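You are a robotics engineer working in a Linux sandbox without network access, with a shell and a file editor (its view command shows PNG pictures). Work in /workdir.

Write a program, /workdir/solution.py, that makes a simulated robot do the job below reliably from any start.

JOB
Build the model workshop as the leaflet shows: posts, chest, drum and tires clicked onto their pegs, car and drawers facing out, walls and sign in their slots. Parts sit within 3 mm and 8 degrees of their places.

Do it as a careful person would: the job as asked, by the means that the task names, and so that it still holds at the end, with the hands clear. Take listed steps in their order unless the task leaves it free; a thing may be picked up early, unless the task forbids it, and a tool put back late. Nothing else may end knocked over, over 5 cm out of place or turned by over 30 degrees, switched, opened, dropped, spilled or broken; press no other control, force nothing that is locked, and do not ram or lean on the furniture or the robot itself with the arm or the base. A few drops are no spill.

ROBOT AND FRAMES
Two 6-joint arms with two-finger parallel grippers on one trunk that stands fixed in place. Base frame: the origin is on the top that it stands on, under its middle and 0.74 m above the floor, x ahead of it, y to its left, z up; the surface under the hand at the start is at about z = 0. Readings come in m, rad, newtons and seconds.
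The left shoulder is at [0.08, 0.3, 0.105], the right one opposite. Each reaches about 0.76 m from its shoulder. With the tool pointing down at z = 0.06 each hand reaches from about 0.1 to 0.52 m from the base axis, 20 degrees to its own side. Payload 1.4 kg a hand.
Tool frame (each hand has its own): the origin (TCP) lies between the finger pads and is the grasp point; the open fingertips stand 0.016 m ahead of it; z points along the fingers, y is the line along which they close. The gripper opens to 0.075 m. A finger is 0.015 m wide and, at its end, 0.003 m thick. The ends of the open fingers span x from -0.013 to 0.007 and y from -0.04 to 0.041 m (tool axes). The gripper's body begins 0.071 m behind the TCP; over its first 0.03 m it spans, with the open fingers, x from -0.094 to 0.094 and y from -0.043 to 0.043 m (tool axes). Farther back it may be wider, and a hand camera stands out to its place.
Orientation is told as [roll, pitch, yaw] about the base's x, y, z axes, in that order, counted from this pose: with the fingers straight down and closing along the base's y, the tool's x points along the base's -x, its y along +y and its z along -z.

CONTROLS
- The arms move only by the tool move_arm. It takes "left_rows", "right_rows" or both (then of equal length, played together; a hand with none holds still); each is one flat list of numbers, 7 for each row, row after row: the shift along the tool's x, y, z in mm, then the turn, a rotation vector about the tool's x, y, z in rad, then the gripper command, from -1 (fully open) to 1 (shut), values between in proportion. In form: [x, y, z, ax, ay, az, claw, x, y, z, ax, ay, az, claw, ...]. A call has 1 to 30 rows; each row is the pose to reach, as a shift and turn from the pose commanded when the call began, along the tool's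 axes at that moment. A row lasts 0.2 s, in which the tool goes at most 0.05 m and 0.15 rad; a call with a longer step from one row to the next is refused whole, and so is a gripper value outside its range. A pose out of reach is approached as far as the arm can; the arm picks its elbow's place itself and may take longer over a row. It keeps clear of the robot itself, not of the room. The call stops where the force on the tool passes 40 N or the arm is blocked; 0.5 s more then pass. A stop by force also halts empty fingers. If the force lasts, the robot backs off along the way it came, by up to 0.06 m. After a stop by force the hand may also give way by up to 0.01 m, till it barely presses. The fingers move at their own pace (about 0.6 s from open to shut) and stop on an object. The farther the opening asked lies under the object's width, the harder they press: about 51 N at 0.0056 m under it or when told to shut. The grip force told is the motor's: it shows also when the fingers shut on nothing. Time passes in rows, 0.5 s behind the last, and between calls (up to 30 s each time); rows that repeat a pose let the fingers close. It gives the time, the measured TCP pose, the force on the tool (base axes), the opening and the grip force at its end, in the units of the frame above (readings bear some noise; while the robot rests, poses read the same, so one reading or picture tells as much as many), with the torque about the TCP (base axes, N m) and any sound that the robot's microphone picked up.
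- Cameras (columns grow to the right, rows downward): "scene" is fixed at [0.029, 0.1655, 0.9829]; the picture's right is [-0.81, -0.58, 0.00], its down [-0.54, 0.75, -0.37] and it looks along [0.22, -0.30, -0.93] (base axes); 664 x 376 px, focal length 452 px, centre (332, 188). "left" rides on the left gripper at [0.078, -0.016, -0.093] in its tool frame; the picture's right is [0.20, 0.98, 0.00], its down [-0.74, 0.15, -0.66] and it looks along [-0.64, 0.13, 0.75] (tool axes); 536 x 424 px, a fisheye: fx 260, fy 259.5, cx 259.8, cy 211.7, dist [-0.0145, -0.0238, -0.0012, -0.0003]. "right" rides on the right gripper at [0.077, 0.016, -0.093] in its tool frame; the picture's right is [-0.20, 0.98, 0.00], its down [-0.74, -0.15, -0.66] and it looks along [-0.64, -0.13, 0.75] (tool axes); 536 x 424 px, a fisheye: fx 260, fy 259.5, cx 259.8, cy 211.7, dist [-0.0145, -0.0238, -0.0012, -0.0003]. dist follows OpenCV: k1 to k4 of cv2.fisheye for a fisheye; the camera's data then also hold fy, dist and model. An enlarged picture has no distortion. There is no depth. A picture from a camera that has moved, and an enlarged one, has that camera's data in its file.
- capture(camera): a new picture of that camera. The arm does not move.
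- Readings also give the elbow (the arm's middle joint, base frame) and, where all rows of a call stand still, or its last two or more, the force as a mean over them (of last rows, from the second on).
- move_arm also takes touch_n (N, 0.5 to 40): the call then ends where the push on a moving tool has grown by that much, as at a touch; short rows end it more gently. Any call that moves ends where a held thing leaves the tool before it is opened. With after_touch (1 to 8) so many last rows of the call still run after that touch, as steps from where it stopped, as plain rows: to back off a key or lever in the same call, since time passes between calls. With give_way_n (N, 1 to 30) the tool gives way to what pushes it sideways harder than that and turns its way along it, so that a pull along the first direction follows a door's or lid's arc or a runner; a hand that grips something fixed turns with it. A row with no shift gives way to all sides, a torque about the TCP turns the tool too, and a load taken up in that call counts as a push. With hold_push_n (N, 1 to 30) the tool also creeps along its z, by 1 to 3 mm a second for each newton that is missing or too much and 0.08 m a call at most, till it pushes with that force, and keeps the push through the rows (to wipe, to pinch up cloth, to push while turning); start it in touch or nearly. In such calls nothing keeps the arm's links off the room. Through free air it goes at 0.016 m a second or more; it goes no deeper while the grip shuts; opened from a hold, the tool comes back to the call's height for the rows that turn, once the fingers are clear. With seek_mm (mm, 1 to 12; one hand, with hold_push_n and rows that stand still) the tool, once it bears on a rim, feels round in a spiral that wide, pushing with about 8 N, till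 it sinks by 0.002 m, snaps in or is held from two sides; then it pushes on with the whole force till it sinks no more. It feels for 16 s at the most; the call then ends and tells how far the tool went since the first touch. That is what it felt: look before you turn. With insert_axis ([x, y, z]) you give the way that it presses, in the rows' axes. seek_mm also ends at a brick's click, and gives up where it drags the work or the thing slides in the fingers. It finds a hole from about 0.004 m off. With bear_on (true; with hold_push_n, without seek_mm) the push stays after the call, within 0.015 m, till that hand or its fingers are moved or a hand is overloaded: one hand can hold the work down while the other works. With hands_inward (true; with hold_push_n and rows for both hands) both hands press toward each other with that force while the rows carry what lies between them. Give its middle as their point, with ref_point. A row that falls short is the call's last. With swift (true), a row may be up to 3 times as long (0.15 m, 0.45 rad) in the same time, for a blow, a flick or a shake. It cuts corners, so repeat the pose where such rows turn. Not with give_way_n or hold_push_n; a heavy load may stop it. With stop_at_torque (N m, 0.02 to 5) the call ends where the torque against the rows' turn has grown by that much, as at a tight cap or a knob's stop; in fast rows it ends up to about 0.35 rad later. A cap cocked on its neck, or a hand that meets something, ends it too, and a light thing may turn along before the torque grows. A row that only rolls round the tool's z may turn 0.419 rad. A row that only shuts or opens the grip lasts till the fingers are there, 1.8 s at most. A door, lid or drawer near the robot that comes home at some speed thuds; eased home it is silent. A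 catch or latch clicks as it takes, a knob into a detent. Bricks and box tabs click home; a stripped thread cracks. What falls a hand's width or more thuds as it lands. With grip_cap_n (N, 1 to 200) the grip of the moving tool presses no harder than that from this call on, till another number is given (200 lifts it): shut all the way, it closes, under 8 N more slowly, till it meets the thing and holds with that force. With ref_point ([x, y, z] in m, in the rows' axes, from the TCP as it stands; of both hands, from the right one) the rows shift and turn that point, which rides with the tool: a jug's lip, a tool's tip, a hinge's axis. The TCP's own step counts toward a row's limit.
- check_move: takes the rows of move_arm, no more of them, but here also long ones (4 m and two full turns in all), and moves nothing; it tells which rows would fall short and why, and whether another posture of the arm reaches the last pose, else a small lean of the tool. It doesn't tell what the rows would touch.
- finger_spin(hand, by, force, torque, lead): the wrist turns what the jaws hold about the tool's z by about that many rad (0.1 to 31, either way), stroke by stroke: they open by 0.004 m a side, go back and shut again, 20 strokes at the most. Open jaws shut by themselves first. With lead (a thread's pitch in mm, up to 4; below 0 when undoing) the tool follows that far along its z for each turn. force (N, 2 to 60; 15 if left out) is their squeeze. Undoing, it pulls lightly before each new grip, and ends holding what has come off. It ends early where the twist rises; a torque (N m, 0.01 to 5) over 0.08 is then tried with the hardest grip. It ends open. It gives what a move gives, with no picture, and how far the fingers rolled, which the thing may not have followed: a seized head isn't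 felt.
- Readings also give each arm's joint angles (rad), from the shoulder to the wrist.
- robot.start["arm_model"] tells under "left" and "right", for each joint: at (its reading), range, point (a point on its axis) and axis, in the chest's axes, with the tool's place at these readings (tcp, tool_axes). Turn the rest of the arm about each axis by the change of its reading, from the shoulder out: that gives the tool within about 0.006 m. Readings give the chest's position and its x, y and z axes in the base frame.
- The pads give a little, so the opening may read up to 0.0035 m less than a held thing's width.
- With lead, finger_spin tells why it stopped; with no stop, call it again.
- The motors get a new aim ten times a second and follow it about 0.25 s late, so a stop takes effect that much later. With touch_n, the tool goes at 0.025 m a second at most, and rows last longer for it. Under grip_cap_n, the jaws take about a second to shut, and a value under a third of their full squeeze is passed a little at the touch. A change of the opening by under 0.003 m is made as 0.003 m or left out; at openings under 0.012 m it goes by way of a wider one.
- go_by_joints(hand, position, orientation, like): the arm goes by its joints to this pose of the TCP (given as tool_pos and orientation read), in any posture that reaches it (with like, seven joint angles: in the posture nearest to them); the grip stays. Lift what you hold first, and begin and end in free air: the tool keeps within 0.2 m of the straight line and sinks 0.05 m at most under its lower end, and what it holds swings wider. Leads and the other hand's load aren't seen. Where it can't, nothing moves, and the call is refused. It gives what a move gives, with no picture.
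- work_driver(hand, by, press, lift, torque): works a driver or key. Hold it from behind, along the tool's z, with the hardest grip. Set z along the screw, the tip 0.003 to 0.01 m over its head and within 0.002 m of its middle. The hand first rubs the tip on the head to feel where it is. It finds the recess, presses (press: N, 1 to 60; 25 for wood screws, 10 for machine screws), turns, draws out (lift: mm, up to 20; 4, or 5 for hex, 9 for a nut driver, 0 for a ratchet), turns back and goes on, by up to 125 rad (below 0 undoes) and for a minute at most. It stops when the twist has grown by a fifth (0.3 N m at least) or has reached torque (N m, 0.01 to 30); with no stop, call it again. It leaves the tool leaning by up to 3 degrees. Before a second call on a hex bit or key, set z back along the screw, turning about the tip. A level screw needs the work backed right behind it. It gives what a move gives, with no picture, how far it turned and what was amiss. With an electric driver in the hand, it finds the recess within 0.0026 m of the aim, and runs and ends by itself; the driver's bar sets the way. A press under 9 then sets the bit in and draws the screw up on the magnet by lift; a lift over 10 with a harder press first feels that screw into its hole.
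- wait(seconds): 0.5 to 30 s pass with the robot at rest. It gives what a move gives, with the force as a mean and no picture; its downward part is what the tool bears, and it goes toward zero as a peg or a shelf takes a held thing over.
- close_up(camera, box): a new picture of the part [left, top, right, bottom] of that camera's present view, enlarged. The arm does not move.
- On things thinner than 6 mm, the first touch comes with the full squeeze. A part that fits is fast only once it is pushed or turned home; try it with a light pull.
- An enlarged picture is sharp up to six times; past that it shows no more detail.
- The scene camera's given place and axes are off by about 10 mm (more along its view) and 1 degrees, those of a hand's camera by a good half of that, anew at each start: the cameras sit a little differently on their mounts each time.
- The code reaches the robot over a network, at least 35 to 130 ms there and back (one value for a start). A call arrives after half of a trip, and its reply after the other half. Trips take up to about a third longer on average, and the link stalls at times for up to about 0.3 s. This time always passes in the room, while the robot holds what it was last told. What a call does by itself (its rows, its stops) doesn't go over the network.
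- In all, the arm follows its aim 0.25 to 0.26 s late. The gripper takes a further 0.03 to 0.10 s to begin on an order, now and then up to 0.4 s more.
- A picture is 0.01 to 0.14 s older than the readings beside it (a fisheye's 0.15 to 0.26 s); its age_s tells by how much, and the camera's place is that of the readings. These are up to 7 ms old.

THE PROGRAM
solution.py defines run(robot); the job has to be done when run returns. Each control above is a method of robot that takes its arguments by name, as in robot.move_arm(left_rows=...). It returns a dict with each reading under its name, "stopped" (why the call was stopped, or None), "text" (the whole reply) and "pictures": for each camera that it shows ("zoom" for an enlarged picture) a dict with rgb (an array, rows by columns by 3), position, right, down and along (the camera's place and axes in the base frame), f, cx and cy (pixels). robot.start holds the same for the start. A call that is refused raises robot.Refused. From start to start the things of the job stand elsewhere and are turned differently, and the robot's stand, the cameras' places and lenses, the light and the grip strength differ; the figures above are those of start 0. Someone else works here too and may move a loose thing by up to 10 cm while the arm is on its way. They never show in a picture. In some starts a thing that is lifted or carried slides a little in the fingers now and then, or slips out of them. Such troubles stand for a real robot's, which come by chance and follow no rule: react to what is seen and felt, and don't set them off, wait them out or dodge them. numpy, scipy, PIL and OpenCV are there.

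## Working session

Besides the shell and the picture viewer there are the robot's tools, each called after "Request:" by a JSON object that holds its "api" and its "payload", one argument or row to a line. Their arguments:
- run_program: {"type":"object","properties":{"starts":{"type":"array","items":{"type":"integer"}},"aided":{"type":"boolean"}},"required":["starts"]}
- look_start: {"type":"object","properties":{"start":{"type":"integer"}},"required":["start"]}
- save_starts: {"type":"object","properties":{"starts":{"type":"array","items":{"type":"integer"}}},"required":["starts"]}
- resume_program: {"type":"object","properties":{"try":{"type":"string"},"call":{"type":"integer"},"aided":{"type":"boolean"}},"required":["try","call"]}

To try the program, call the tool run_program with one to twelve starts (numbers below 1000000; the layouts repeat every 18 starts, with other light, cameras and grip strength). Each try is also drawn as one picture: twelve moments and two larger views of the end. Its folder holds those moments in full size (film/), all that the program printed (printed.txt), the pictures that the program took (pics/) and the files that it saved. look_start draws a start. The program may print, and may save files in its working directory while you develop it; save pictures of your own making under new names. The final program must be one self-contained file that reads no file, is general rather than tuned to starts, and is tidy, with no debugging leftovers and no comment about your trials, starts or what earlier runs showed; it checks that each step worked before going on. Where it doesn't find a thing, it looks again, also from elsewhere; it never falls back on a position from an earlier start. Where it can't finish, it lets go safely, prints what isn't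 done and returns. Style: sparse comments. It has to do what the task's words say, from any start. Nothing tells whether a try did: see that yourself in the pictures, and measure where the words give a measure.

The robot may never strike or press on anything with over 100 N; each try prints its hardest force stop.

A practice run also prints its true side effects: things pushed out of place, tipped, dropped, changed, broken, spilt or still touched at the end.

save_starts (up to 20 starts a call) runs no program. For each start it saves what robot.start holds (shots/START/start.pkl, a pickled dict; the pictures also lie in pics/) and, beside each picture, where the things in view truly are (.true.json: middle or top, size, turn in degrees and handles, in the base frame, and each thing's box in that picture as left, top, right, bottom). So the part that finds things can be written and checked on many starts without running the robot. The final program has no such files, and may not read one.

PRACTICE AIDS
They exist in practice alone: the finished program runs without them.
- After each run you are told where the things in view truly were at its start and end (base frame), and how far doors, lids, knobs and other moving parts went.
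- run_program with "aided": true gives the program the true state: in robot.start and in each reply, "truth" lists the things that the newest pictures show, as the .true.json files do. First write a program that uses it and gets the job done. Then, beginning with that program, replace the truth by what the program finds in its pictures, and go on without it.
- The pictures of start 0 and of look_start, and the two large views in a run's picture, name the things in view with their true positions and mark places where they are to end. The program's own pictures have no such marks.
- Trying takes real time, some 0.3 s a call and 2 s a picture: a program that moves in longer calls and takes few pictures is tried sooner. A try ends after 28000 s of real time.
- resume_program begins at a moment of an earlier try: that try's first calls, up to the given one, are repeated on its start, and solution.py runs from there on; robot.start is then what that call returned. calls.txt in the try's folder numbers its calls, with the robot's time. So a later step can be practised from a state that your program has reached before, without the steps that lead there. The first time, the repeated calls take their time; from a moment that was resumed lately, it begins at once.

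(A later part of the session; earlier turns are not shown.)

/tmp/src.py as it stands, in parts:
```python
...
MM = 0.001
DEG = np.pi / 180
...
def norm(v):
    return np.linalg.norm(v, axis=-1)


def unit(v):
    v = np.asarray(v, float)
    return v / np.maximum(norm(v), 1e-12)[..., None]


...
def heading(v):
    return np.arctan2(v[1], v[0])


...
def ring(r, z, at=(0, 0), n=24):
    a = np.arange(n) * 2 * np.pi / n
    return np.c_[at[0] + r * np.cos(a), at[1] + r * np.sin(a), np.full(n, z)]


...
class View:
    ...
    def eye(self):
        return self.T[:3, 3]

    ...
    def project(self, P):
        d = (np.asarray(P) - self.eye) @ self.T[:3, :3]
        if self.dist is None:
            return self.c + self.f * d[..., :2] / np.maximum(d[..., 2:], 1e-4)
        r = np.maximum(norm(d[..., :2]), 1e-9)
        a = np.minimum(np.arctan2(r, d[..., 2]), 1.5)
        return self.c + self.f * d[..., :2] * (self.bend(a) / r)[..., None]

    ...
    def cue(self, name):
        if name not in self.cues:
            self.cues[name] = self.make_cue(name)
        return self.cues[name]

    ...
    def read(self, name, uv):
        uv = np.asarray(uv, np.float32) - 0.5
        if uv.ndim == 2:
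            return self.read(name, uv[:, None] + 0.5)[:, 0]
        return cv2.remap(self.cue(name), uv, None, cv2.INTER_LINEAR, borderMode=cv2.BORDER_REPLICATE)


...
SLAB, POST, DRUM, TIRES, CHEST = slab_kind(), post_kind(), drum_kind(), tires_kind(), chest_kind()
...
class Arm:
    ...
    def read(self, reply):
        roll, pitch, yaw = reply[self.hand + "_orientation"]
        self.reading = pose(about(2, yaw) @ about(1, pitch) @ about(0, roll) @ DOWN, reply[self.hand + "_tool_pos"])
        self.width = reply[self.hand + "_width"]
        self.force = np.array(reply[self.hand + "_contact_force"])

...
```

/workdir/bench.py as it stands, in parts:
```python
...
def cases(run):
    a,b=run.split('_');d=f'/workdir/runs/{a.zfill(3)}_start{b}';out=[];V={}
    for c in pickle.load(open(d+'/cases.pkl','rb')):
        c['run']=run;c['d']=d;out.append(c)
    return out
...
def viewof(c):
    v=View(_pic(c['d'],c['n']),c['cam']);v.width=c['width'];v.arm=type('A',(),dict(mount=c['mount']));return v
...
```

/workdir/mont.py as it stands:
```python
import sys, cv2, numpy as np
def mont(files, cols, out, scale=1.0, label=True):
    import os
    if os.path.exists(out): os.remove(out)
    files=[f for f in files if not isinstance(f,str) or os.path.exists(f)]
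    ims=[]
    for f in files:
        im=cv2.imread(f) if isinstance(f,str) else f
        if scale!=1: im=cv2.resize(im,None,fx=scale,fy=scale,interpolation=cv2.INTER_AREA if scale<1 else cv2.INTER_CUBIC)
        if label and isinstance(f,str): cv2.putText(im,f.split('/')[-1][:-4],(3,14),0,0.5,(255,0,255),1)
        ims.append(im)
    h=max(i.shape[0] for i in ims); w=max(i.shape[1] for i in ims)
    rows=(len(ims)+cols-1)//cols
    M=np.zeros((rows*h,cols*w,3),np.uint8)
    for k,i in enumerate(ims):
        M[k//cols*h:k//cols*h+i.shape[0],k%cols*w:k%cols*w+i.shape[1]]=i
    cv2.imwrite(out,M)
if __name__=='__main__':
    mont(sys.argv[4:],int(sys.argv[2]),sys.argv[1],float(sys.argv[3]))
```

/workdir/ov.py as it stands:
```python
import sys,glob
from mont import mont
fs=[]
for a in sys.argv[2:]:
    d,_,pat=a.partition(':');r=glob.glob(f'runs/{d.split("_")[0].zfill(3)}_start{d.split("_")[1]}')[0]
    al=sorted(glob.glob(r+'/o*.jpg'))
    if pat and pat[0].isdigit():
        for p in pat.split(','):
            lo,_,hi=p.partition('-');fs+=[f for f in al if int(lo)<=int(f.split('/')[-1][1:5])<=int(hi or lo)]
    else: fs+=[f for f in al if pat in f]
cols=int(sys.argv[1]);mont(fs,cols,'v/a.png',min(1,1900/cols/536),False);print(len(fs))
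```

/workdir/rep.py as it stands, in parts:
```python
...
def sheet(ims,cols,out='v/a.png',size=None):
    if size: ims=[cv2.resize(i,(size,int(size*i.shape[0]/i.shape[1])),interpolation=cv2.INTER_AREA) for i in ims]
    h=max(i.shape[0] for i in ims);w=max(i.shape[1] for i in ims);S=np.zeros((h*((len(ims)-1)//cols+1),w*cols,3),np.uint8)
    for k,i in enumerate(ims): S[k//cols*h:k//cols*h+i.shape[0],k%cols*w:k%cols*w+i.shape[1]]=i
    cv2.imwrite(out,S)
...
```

View /workdir/v/a.png

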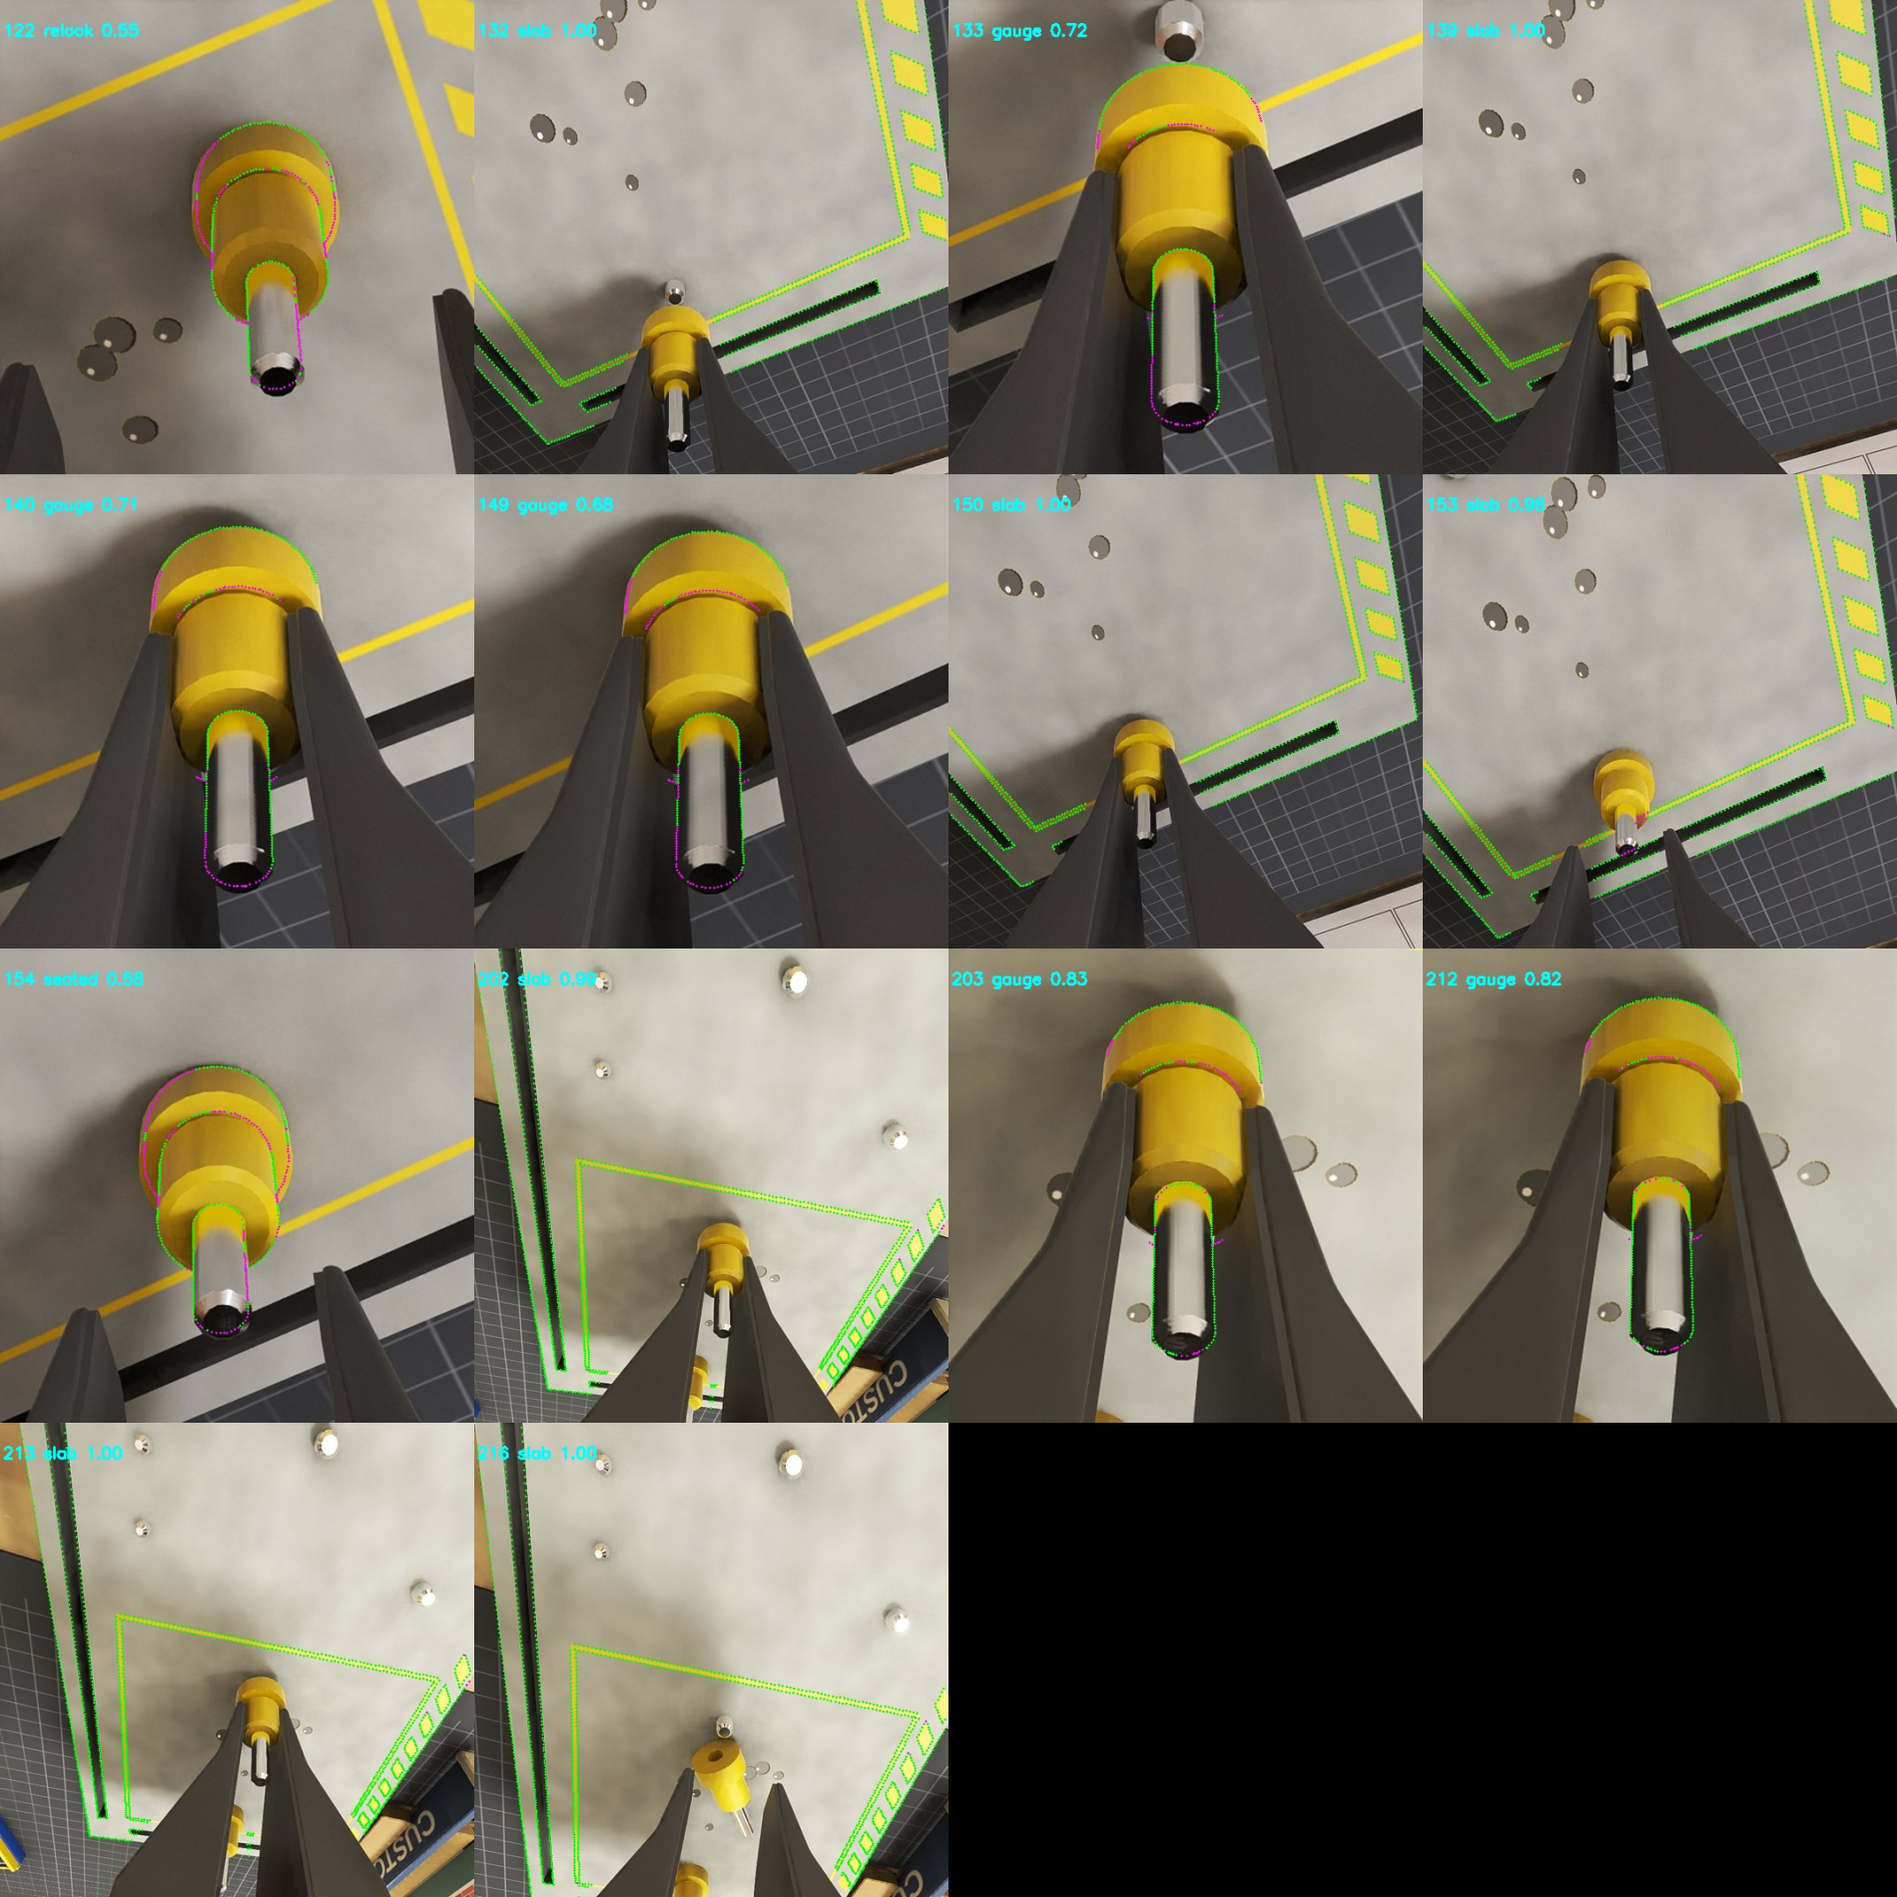

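```bash
cd /workdir && export OMP_NUM_THREADS=1 OPENBLAS_NUM_THREADS=1 && grep -h "seated" runs/014_start{7,14,5,1,10,0}/log.txt | awk '{print $1}' | tr '\n' ' ' ; cat > meas.py <<'E'
from bench import *
def reg(run,n):
    """view n in the slab's frame (slab from the nearest slab picture)"""
    C=cases(run);c=[c for c in C if c['n']==n][0];s=min([x for x in C if x['kind']=='slab'],key=lambda x:abs(x['n']-n))
    v=viewof(c);v.T=inv(s['found'])@v.T;return v,c,s
def draw(v,lines,sc=2,crop=None,gam=1):
    im=cv2.resize((np.clip(v.rgb,0,1)**gam*255).astype(np.uint8)[:,:,::-1],None,fx=sc,fy=sc,interpolation=cv2.INTER_CUBIC).copy()
    U=[]
    for P in lines:
        uv=v.project(P)*sc;U.append(uv)
        for u in uv: cv2.circle(im,(int(u[0]),int(u[1])),1,(255,0,255),-1)
    U=np.vstack(U);m=(U.min(0)+U.max(0))/2;h=int(np.ptp(U,axis=0).max()*0.58)
    return cv2.resize(cv2.getRectSubPix(im,(2*h,2*h),tuple(map(float,m))),(630,630),interpolation=cv2.INTER_AREA)
def rings(prof,at): return [ring(r,z,at,48)*MM for r,z in prof]
if __name__=='__main__':
    prof=[(9.1,0),(9.1,7.6),(8.5,8.3),(7,9),(7,24.2),(6.2,25),(2.85,25),(2.85,43),(1.9,44)]
    ims=[]
    for run,n,at in (('14_7',137,(-81,2)),('14_7',190,(5,2)),('14_14',226,(5,2))):
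        v,c,s=reg(run,n);ims+=[draw(v,rings(prof,at))];print(v.eye)
    for run,n,at in (('14_7',137,(-81,2)),('14_7',190,(5,2)),('14_14',226,(5,2))):
        v,c,s=reg(run,n);ims+=[draw(v,[np.array([[*at,-6],[*at,49]])*MM])]
    sheet(ims,3)
E
python3 meas.py
```

```text
[137 [191 [228 [284 [337 [447 [481 [614 [154 [226 [260 [292 [362 [524 [558 [592 [623 [656 [149 [204 [240 [270 [323 [473 [507 [539 [572 [605 [145 [217 [251 [285 [360 [497 [532 [566 [599 [631 [118 [178 [214 [250 [302 [337 [372 [403 [436 [469 [137 [193 [229 [276 [352 [400 [433 [467 [-0.151 -0.039  0.14 ]
[-0.047 -0.05   0.125]
[0.092 0.024 0.146]
```

View /workdir/v/a.png

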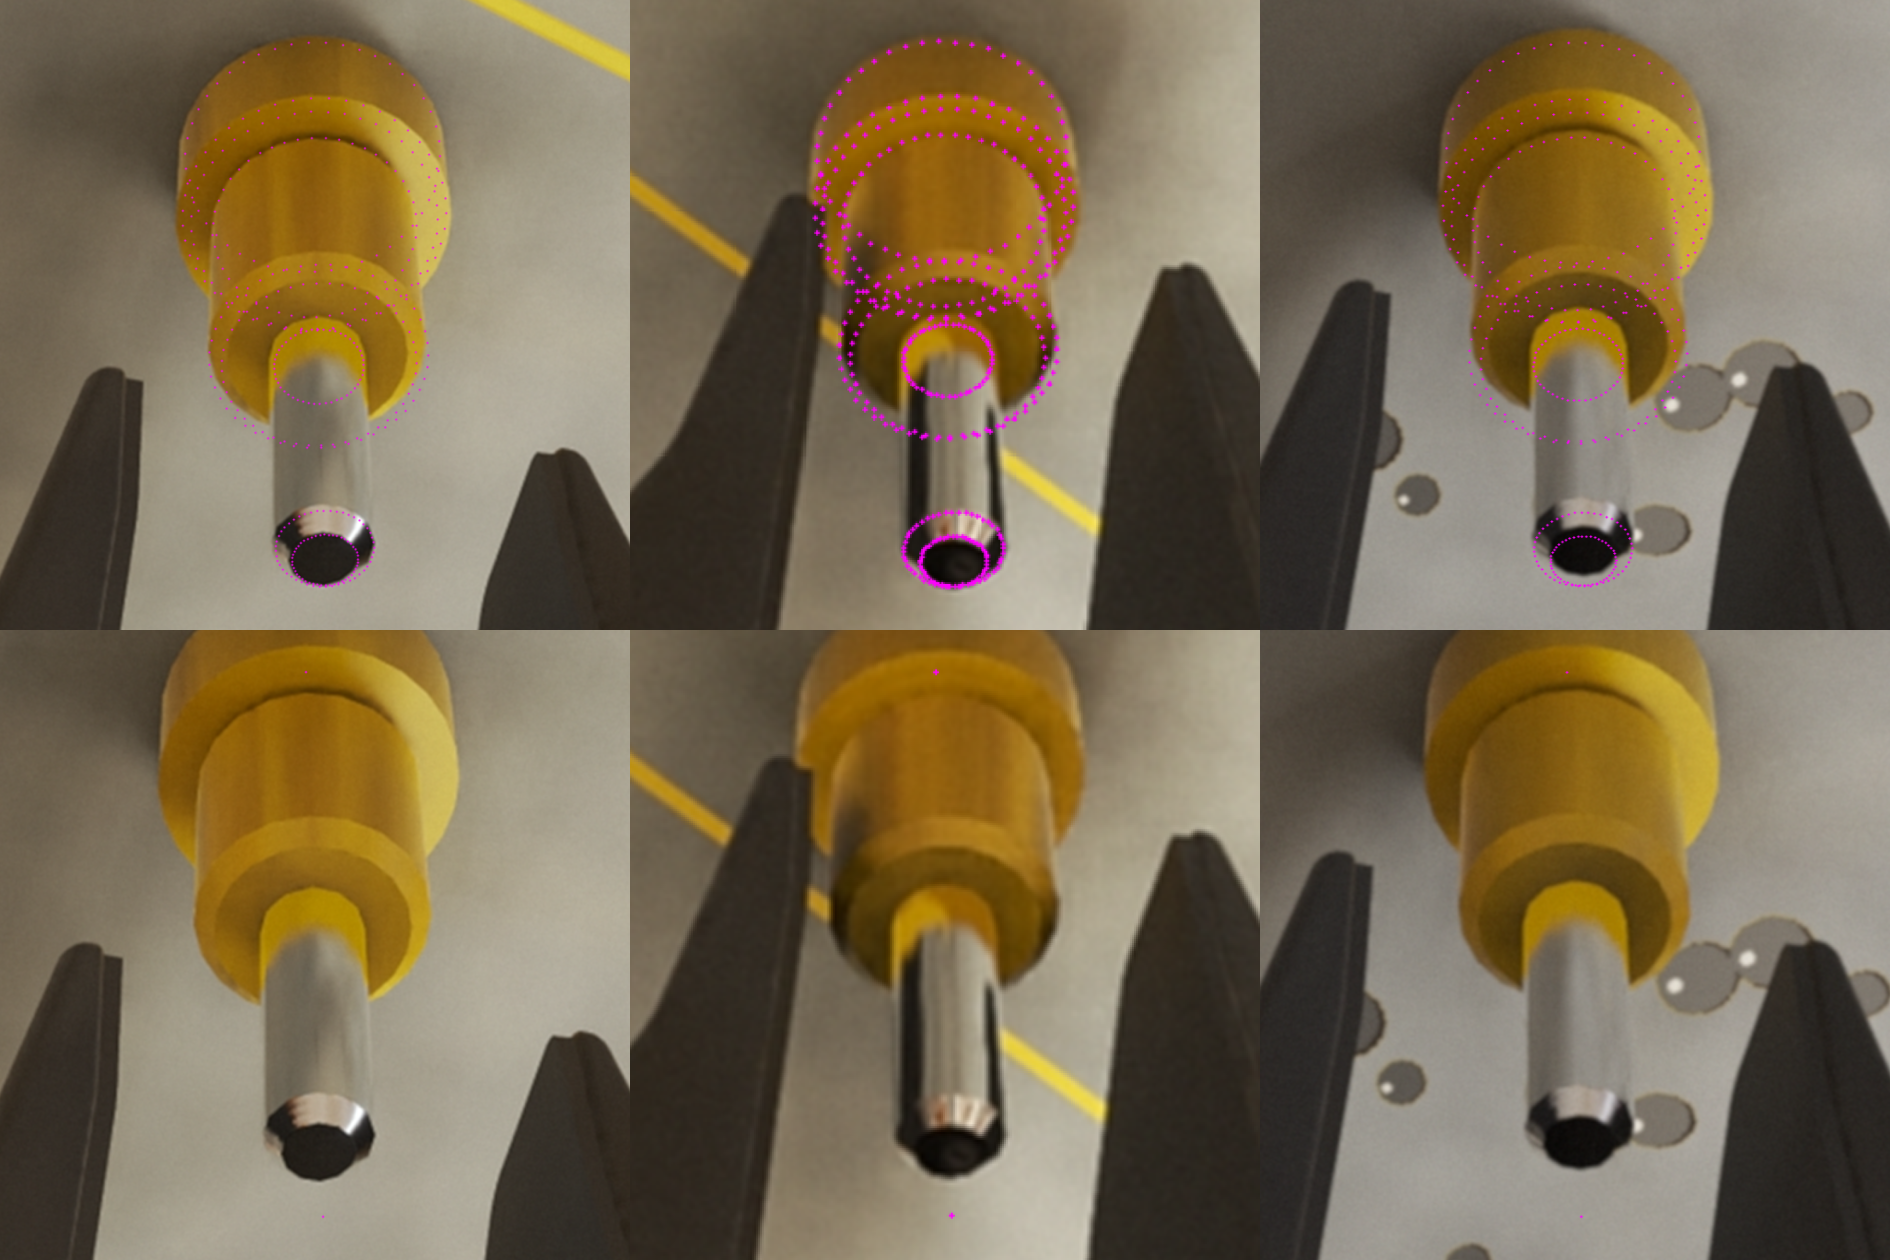

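```bash
cd /workdir && export OMP_NUM_THREADS=1 OPENBLAS_NUM_THREADS=1 && cat > t29.py <<'E'
from meas import *
def ringfit(v,at,r0,z0,arc=80,full=False,rng=1.0):
    a0=heading(v.eye[:2]-np.array(at)*MM);a=a0+np.linspace(-arc,arc,61)*DEG
    best=None
    g=np.sqrt(v.cue('smooth')+0.02);gx=cv2.Sobel(g,-1,1,0);gy=cv2.Sobel(g,-1,0,1);v.cues['gx']=gx;v.cues['gy']=gy
    side=np.array([-np.sin(a0),np.cos(a0),0])
    for s in np.arange(-.6,.61,.1):
      for r in r0+np.arange(-.7,.71,.05):
        zs=z0+np.arange(-rng,rng+.01,.1)
        P=np.stack(np.broadcast_arrays(at[0]+r*np.cos(a)[None],at[1]+r*np.sin(a)[None],zs[:,None]),-1)*MM+s*side*MM
        uv=v.project(P);t=unit(np.gradient(uv,axis=1))
        m=np.sqrt(norm(v.read('gx',uv)*t[...,1:]-v.read('gy',uv)*t[...,:1])).mean(1)
        if best is None or m.max()>best[0]: best=(m.max(),r,zs[m.argmax()],s)
    return np.round(best[1:],2)
if __name__=='__main__':
  for run,n,at in (('14_7',137,(-81,2)),('14_7',191,(5,2)),('14_14',226,(5,2)),('14_5',149,(-81,2)),('14_1',145,(-81,2))):
    v,c,s=reg(run,n);print(run,n,*[ringfit(v,at,*p) for p in ((9.4,0),(9.4,8,100),(7,8,70),(7,23,70),(6,24,110),(3,24,70),(3,42.8),(2,44,180))])
  ims=[]
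  for run,n in (('14_5',473),('14_10',337)):
    v,c,s=reg(run,n);ims+=[draw(v,rings([(7.85,0),(8.2,8),(8.2,15),(8.2,21.8),(8.2,23)],(82,0)))]
  for run,n in (('14_5',323),('14_10',302),('14_14',362),('14_7',337)):
    v,c,s=reg(run,n);ims+=[draw(v,[np.linspace(a,b,40)+[.062,.048,0] for a,b in CHEST.shape.solids[0].ends],gam=.7)]
  sheet(ims,3)
E
python3 t29.py | sed 's/  */ /g'
```

```text
14_7 137 [ 9.5 -0. 0.1] [ 9.45 7.9 -0. ] [6.9 9. 0.1] [ 7.05 22.8 0.1 ] [ 5.75 23.9 0.1 ] [ 3.05 24. 0.1 ] [ 2.9 42.6 0.1] [ 1.95 43.9 0.1 ]
14_7 191 [ 9.5 0.1 -0. ] [ 9.4 8. -0.1] [ 6.85 9. -0. ] [ 7. 23. -0.] [ 5.8 24.2 -0. ] [ 3.05 24.3 -0. ] [ 2.95 42.9 -0.1 ] [ 1.95 44.2 -0.1 ]
14_14 226 [ 9.55 -1. -0.1 ] [ 9.5 7. -0.2] [ 7.05 8.2 -0.1 ] [ 6.3 23.9 0.2] [ 5.75 23. -0. ] [ 3.05 23.1 -0.1 ] [ 2.3 43.7 -0.1] [ 1.85 43.1 -0. ]
14_5 149 [ 9.55 -0.5 -0.1 ] [ 9.5 7.4 -0.2] [ 7. 8.5 -0.2] [ 7. 22. -0.2] [ 5.8 23.3 -0.2] [ 3. 23.2 -0.2] [ 2.3 43.6 -0.4] [ 1.95 43.1 -0.3 ]
14_1 145 [ 9.5 -0.1 0.2] [9.45 7.9 0.2 ] [6.9 9. 0.2] [ 7.05 22.9 0.3 ] [ 5.75 24. 0.2 ] [ 3.05 24.1 0.3 ] [ 2.9 42.8 0.3] [ 1.95 44.1 0.3 ]
```

View /workdir/v/a.png

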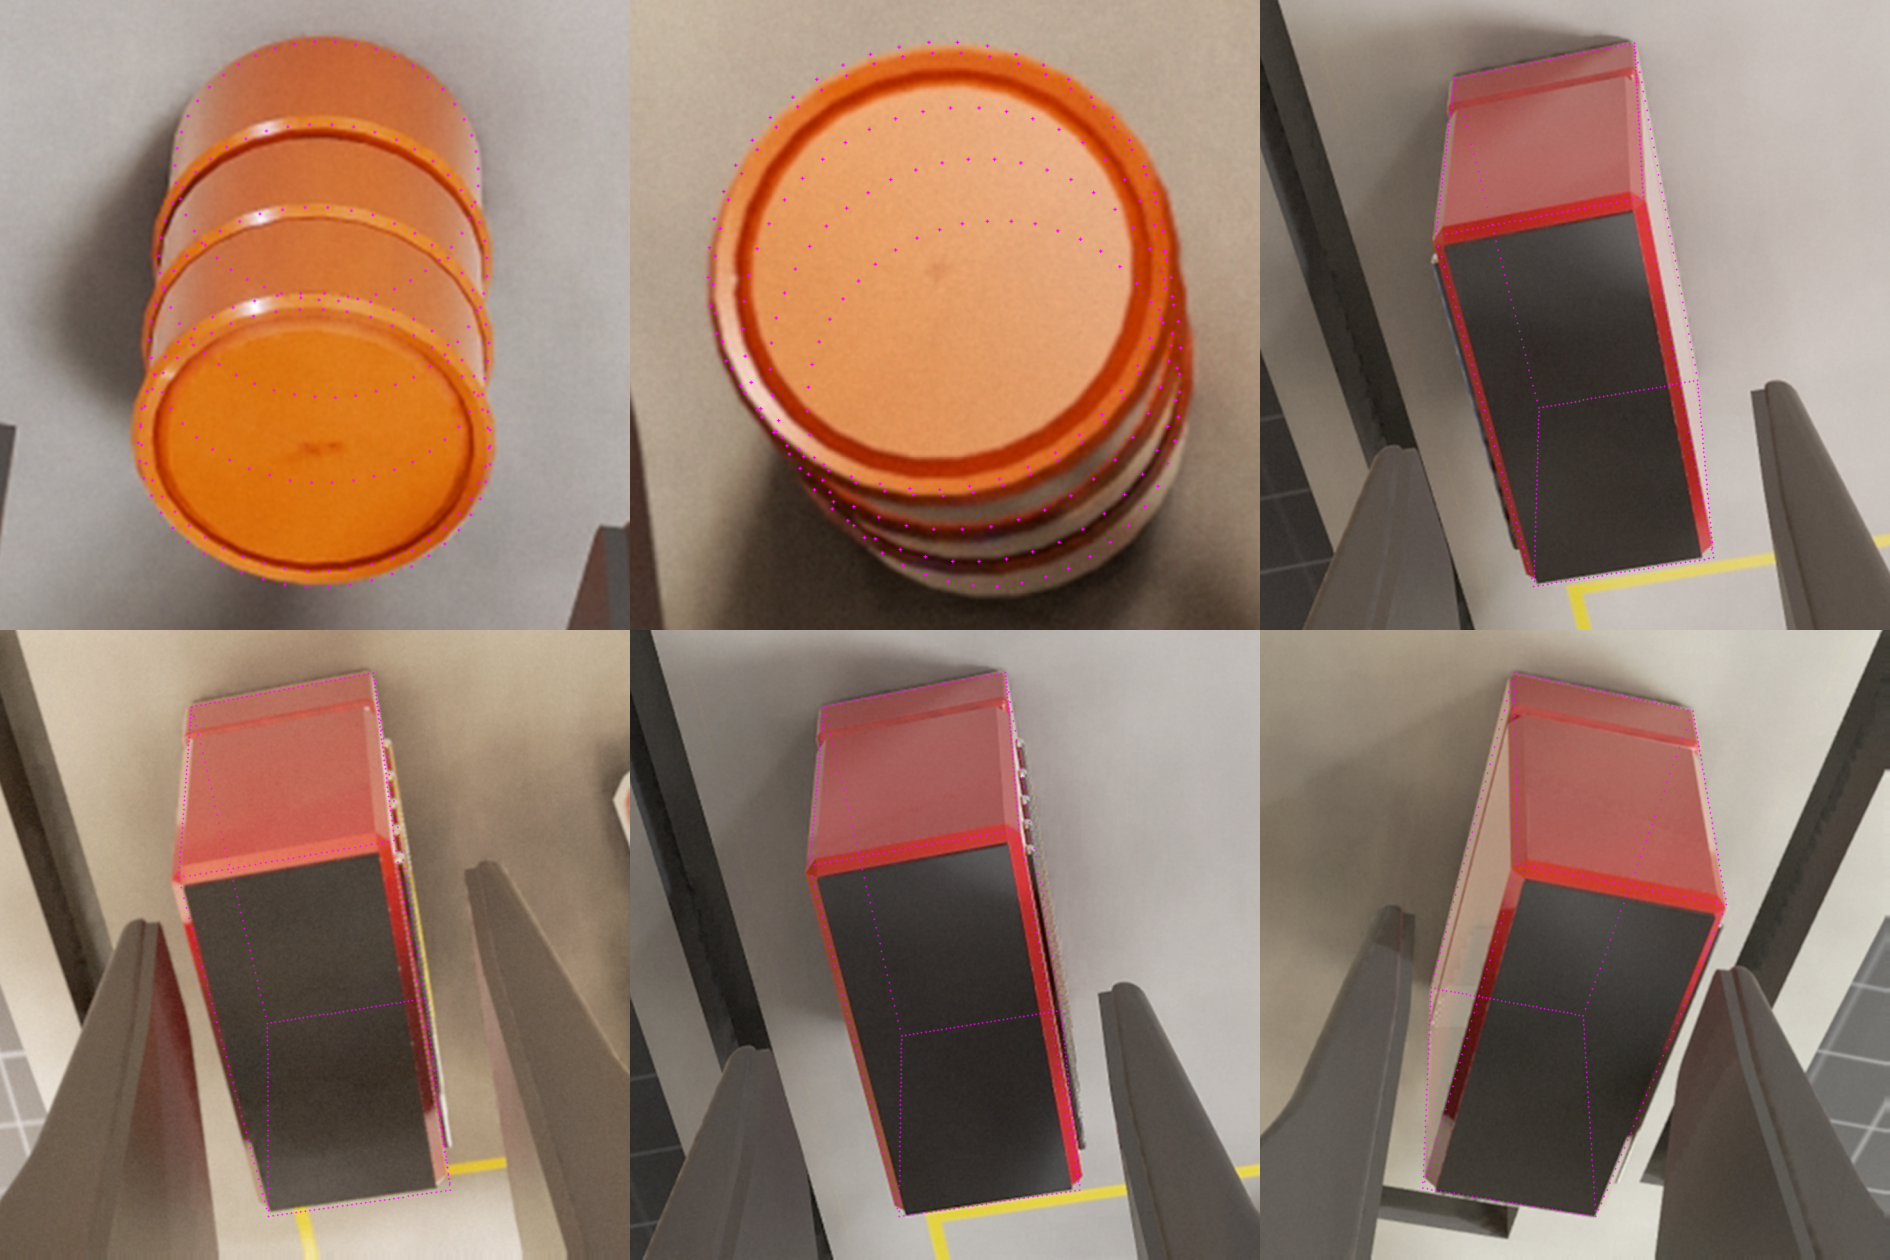

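```bash
cd /workdir && export OMP_NUM_THREADS=1 OPENBLAS_NUM_THREADS=1 && python3 ov.py 4 14_5:474-488,502-520 14_7:505-524,560-585; for s in 5 7; do sed -n '/long wall/,$p' runs/014_start$s/log.txt | sed 's/  */ /g' | grep -v press | cut -c1-110 | head -$([ $s = 5 ] && echo 18 || echo 42) | tail -$([ $s = 5 ] && echo 18 || echo 24); done
```

```text
18
[473 774s] ==== long wall left seat 1.0 (0, 25) (0, 25) tilt 29.607635690651986
[475 779s] relook share 0.84 n 130 [ 1.15 2.65 -0.7 0.79 -0.15 -0.05]
[482 788s] shut 4.2 [ 1.28 -0.03 -0.64 -0.03 0.34 0.07]
[485 794s] slab share 1.00 n 207 [ 1. -0.52 -0.28 0.2 -0.61 0.03]
[486 794s] gauge share 0.76 n 178 [ 0.01 -0.03 0.23 0.92 -0.43 -0.63]
[486 794s] off [ 1.11 -1.78 23.92 1. -0.36 -0.1 ]
[492 799s] slab share 0.97 n 127 [-1.2 -0.74 0.91 -0.1 0.12 -0.08]
[493 799s] gauge share 0.79 n 188 [-0.63 0.39 0.66 -0.09 -0.12 0.33]
[493 799s] off [-2.69 -1.04 11.53 -0.27 0.29 -0. ]
[498 805s] gate [ 0.16 1.1 14.24 0.22 -0.18 -0.13]
[499 807s] light [ 0.67 -0.01 4.13 0.12 -0.17 -0.36]
[500 824s] sought [-3.81 -0.25 1.13 0.22 2.77 -0.1 ]
[501 827s] after [-3.97 -0.26 0.78 -0.12 2.77 0.05] [-1.1 3. 9.6]
[502 827s] gauge share 0.59 n 158 [-1.17 0.37 -0.25 0.06 -0.04 0.38]
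[503 827s] slab share 0.91 n 109 [-0.51 0.55 -2.11 0.14 0.44 0.17]
[503 827s] seen [-5.09 -0.17 4. -0.07 3.23 -0.47]
[504 829s] opened [-6.14 -1.46 -6.92 -0.58 2.13 -0.34] [0. 0.5 2.5]
[506 830s] slab share 0.96 n 132 [ 1.79 0.11 2.35 -0.18 -0.31 0.02]
[481 760s] ==== side wall left hand 7.6 (3, 28) (16, 15) tilt 67.92332561217842
[483 790s] relook share 0.60 n 347 [0.94 1.84 0.26 0.02 0.51 0.49]
[490 798s] shut 4.2 [ 0.5 0.16 -0.3 -0.13 0.19 -0.24]
[493 805s] gauge share 0.71 n 138 [ 0.68 -0.29 0.28 0.31 -0.01 -0.22]
[495 810s] meet share 0.86 n 288 [ 0.38 4.79 1.98 0.01 -0.25 0.91]
[497 812s] meet share 0.83 n 216 [ 0.73 -0.51 -0.26 -0.02 0.02 -0.16]
[503 819s] shut 4.2 [-0.34 -0.29 -0.23 -0.01 -0.06 -0.05]
[503 819s] both [-2.4 0.9 -2. ] [1.1 0.4 0.1]
[506 828s] ==== side wall right hand 3.8 (16, 15) (2, 30) tilt 48.76807895512773
[508 832s] gauge share 0.58 n 77 [-0.31 -0.28 -0.83 0. -0.04 -0.57]
[510 836s] meet share 0.27 n 119 [ 1.83 -3.47 -0.81 -0.35 -0.22 -0.79]
[512 838s] meet share 0.36 n 161 [ 1.56 -2.8 -0.38 -0.08 -0.19 -0.55]
[518 844s] shut 4.2 [ 0.07 0.29 -0.29 -0.18 0.24 0.1 ]
[518 844s] both [-1.9 -2.3 -0.5] [-2.2 1.2 -0.7]
[521 853s] ==== side wall left seat 0.2 (2, 30) (2, 30) tilt 0.12479709185582934
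[524 861s] slab share 0.50 n 93 [ 1.37 0.99 -1.55 -0.06 -0.01 0.08]
[524 861s] TROUBLE the slab is not where it was
[526 863s] slab 0.3740887938158421
[526 863s] ==== side wall left seat 0.2 (2, 30) (2, 30) tilt 0.12479709185582934
[528 865s] slab share 0.50 n 91 [ 0.4 0.15 -1.11 -0.11 0. -0.14]
[528 865s] TROUBLE the slab is not where it was
[530 867s] slab 0.3630162396624493
[530 867s] ==== side wall left seat 0.2 (2, 30) (2, 30) tilt 0.12479709185582934
[532 869s] slab share 0.49 n 88 [ 0.7 0.67 -1.03 -0.22 -0.05 -0.06]
```

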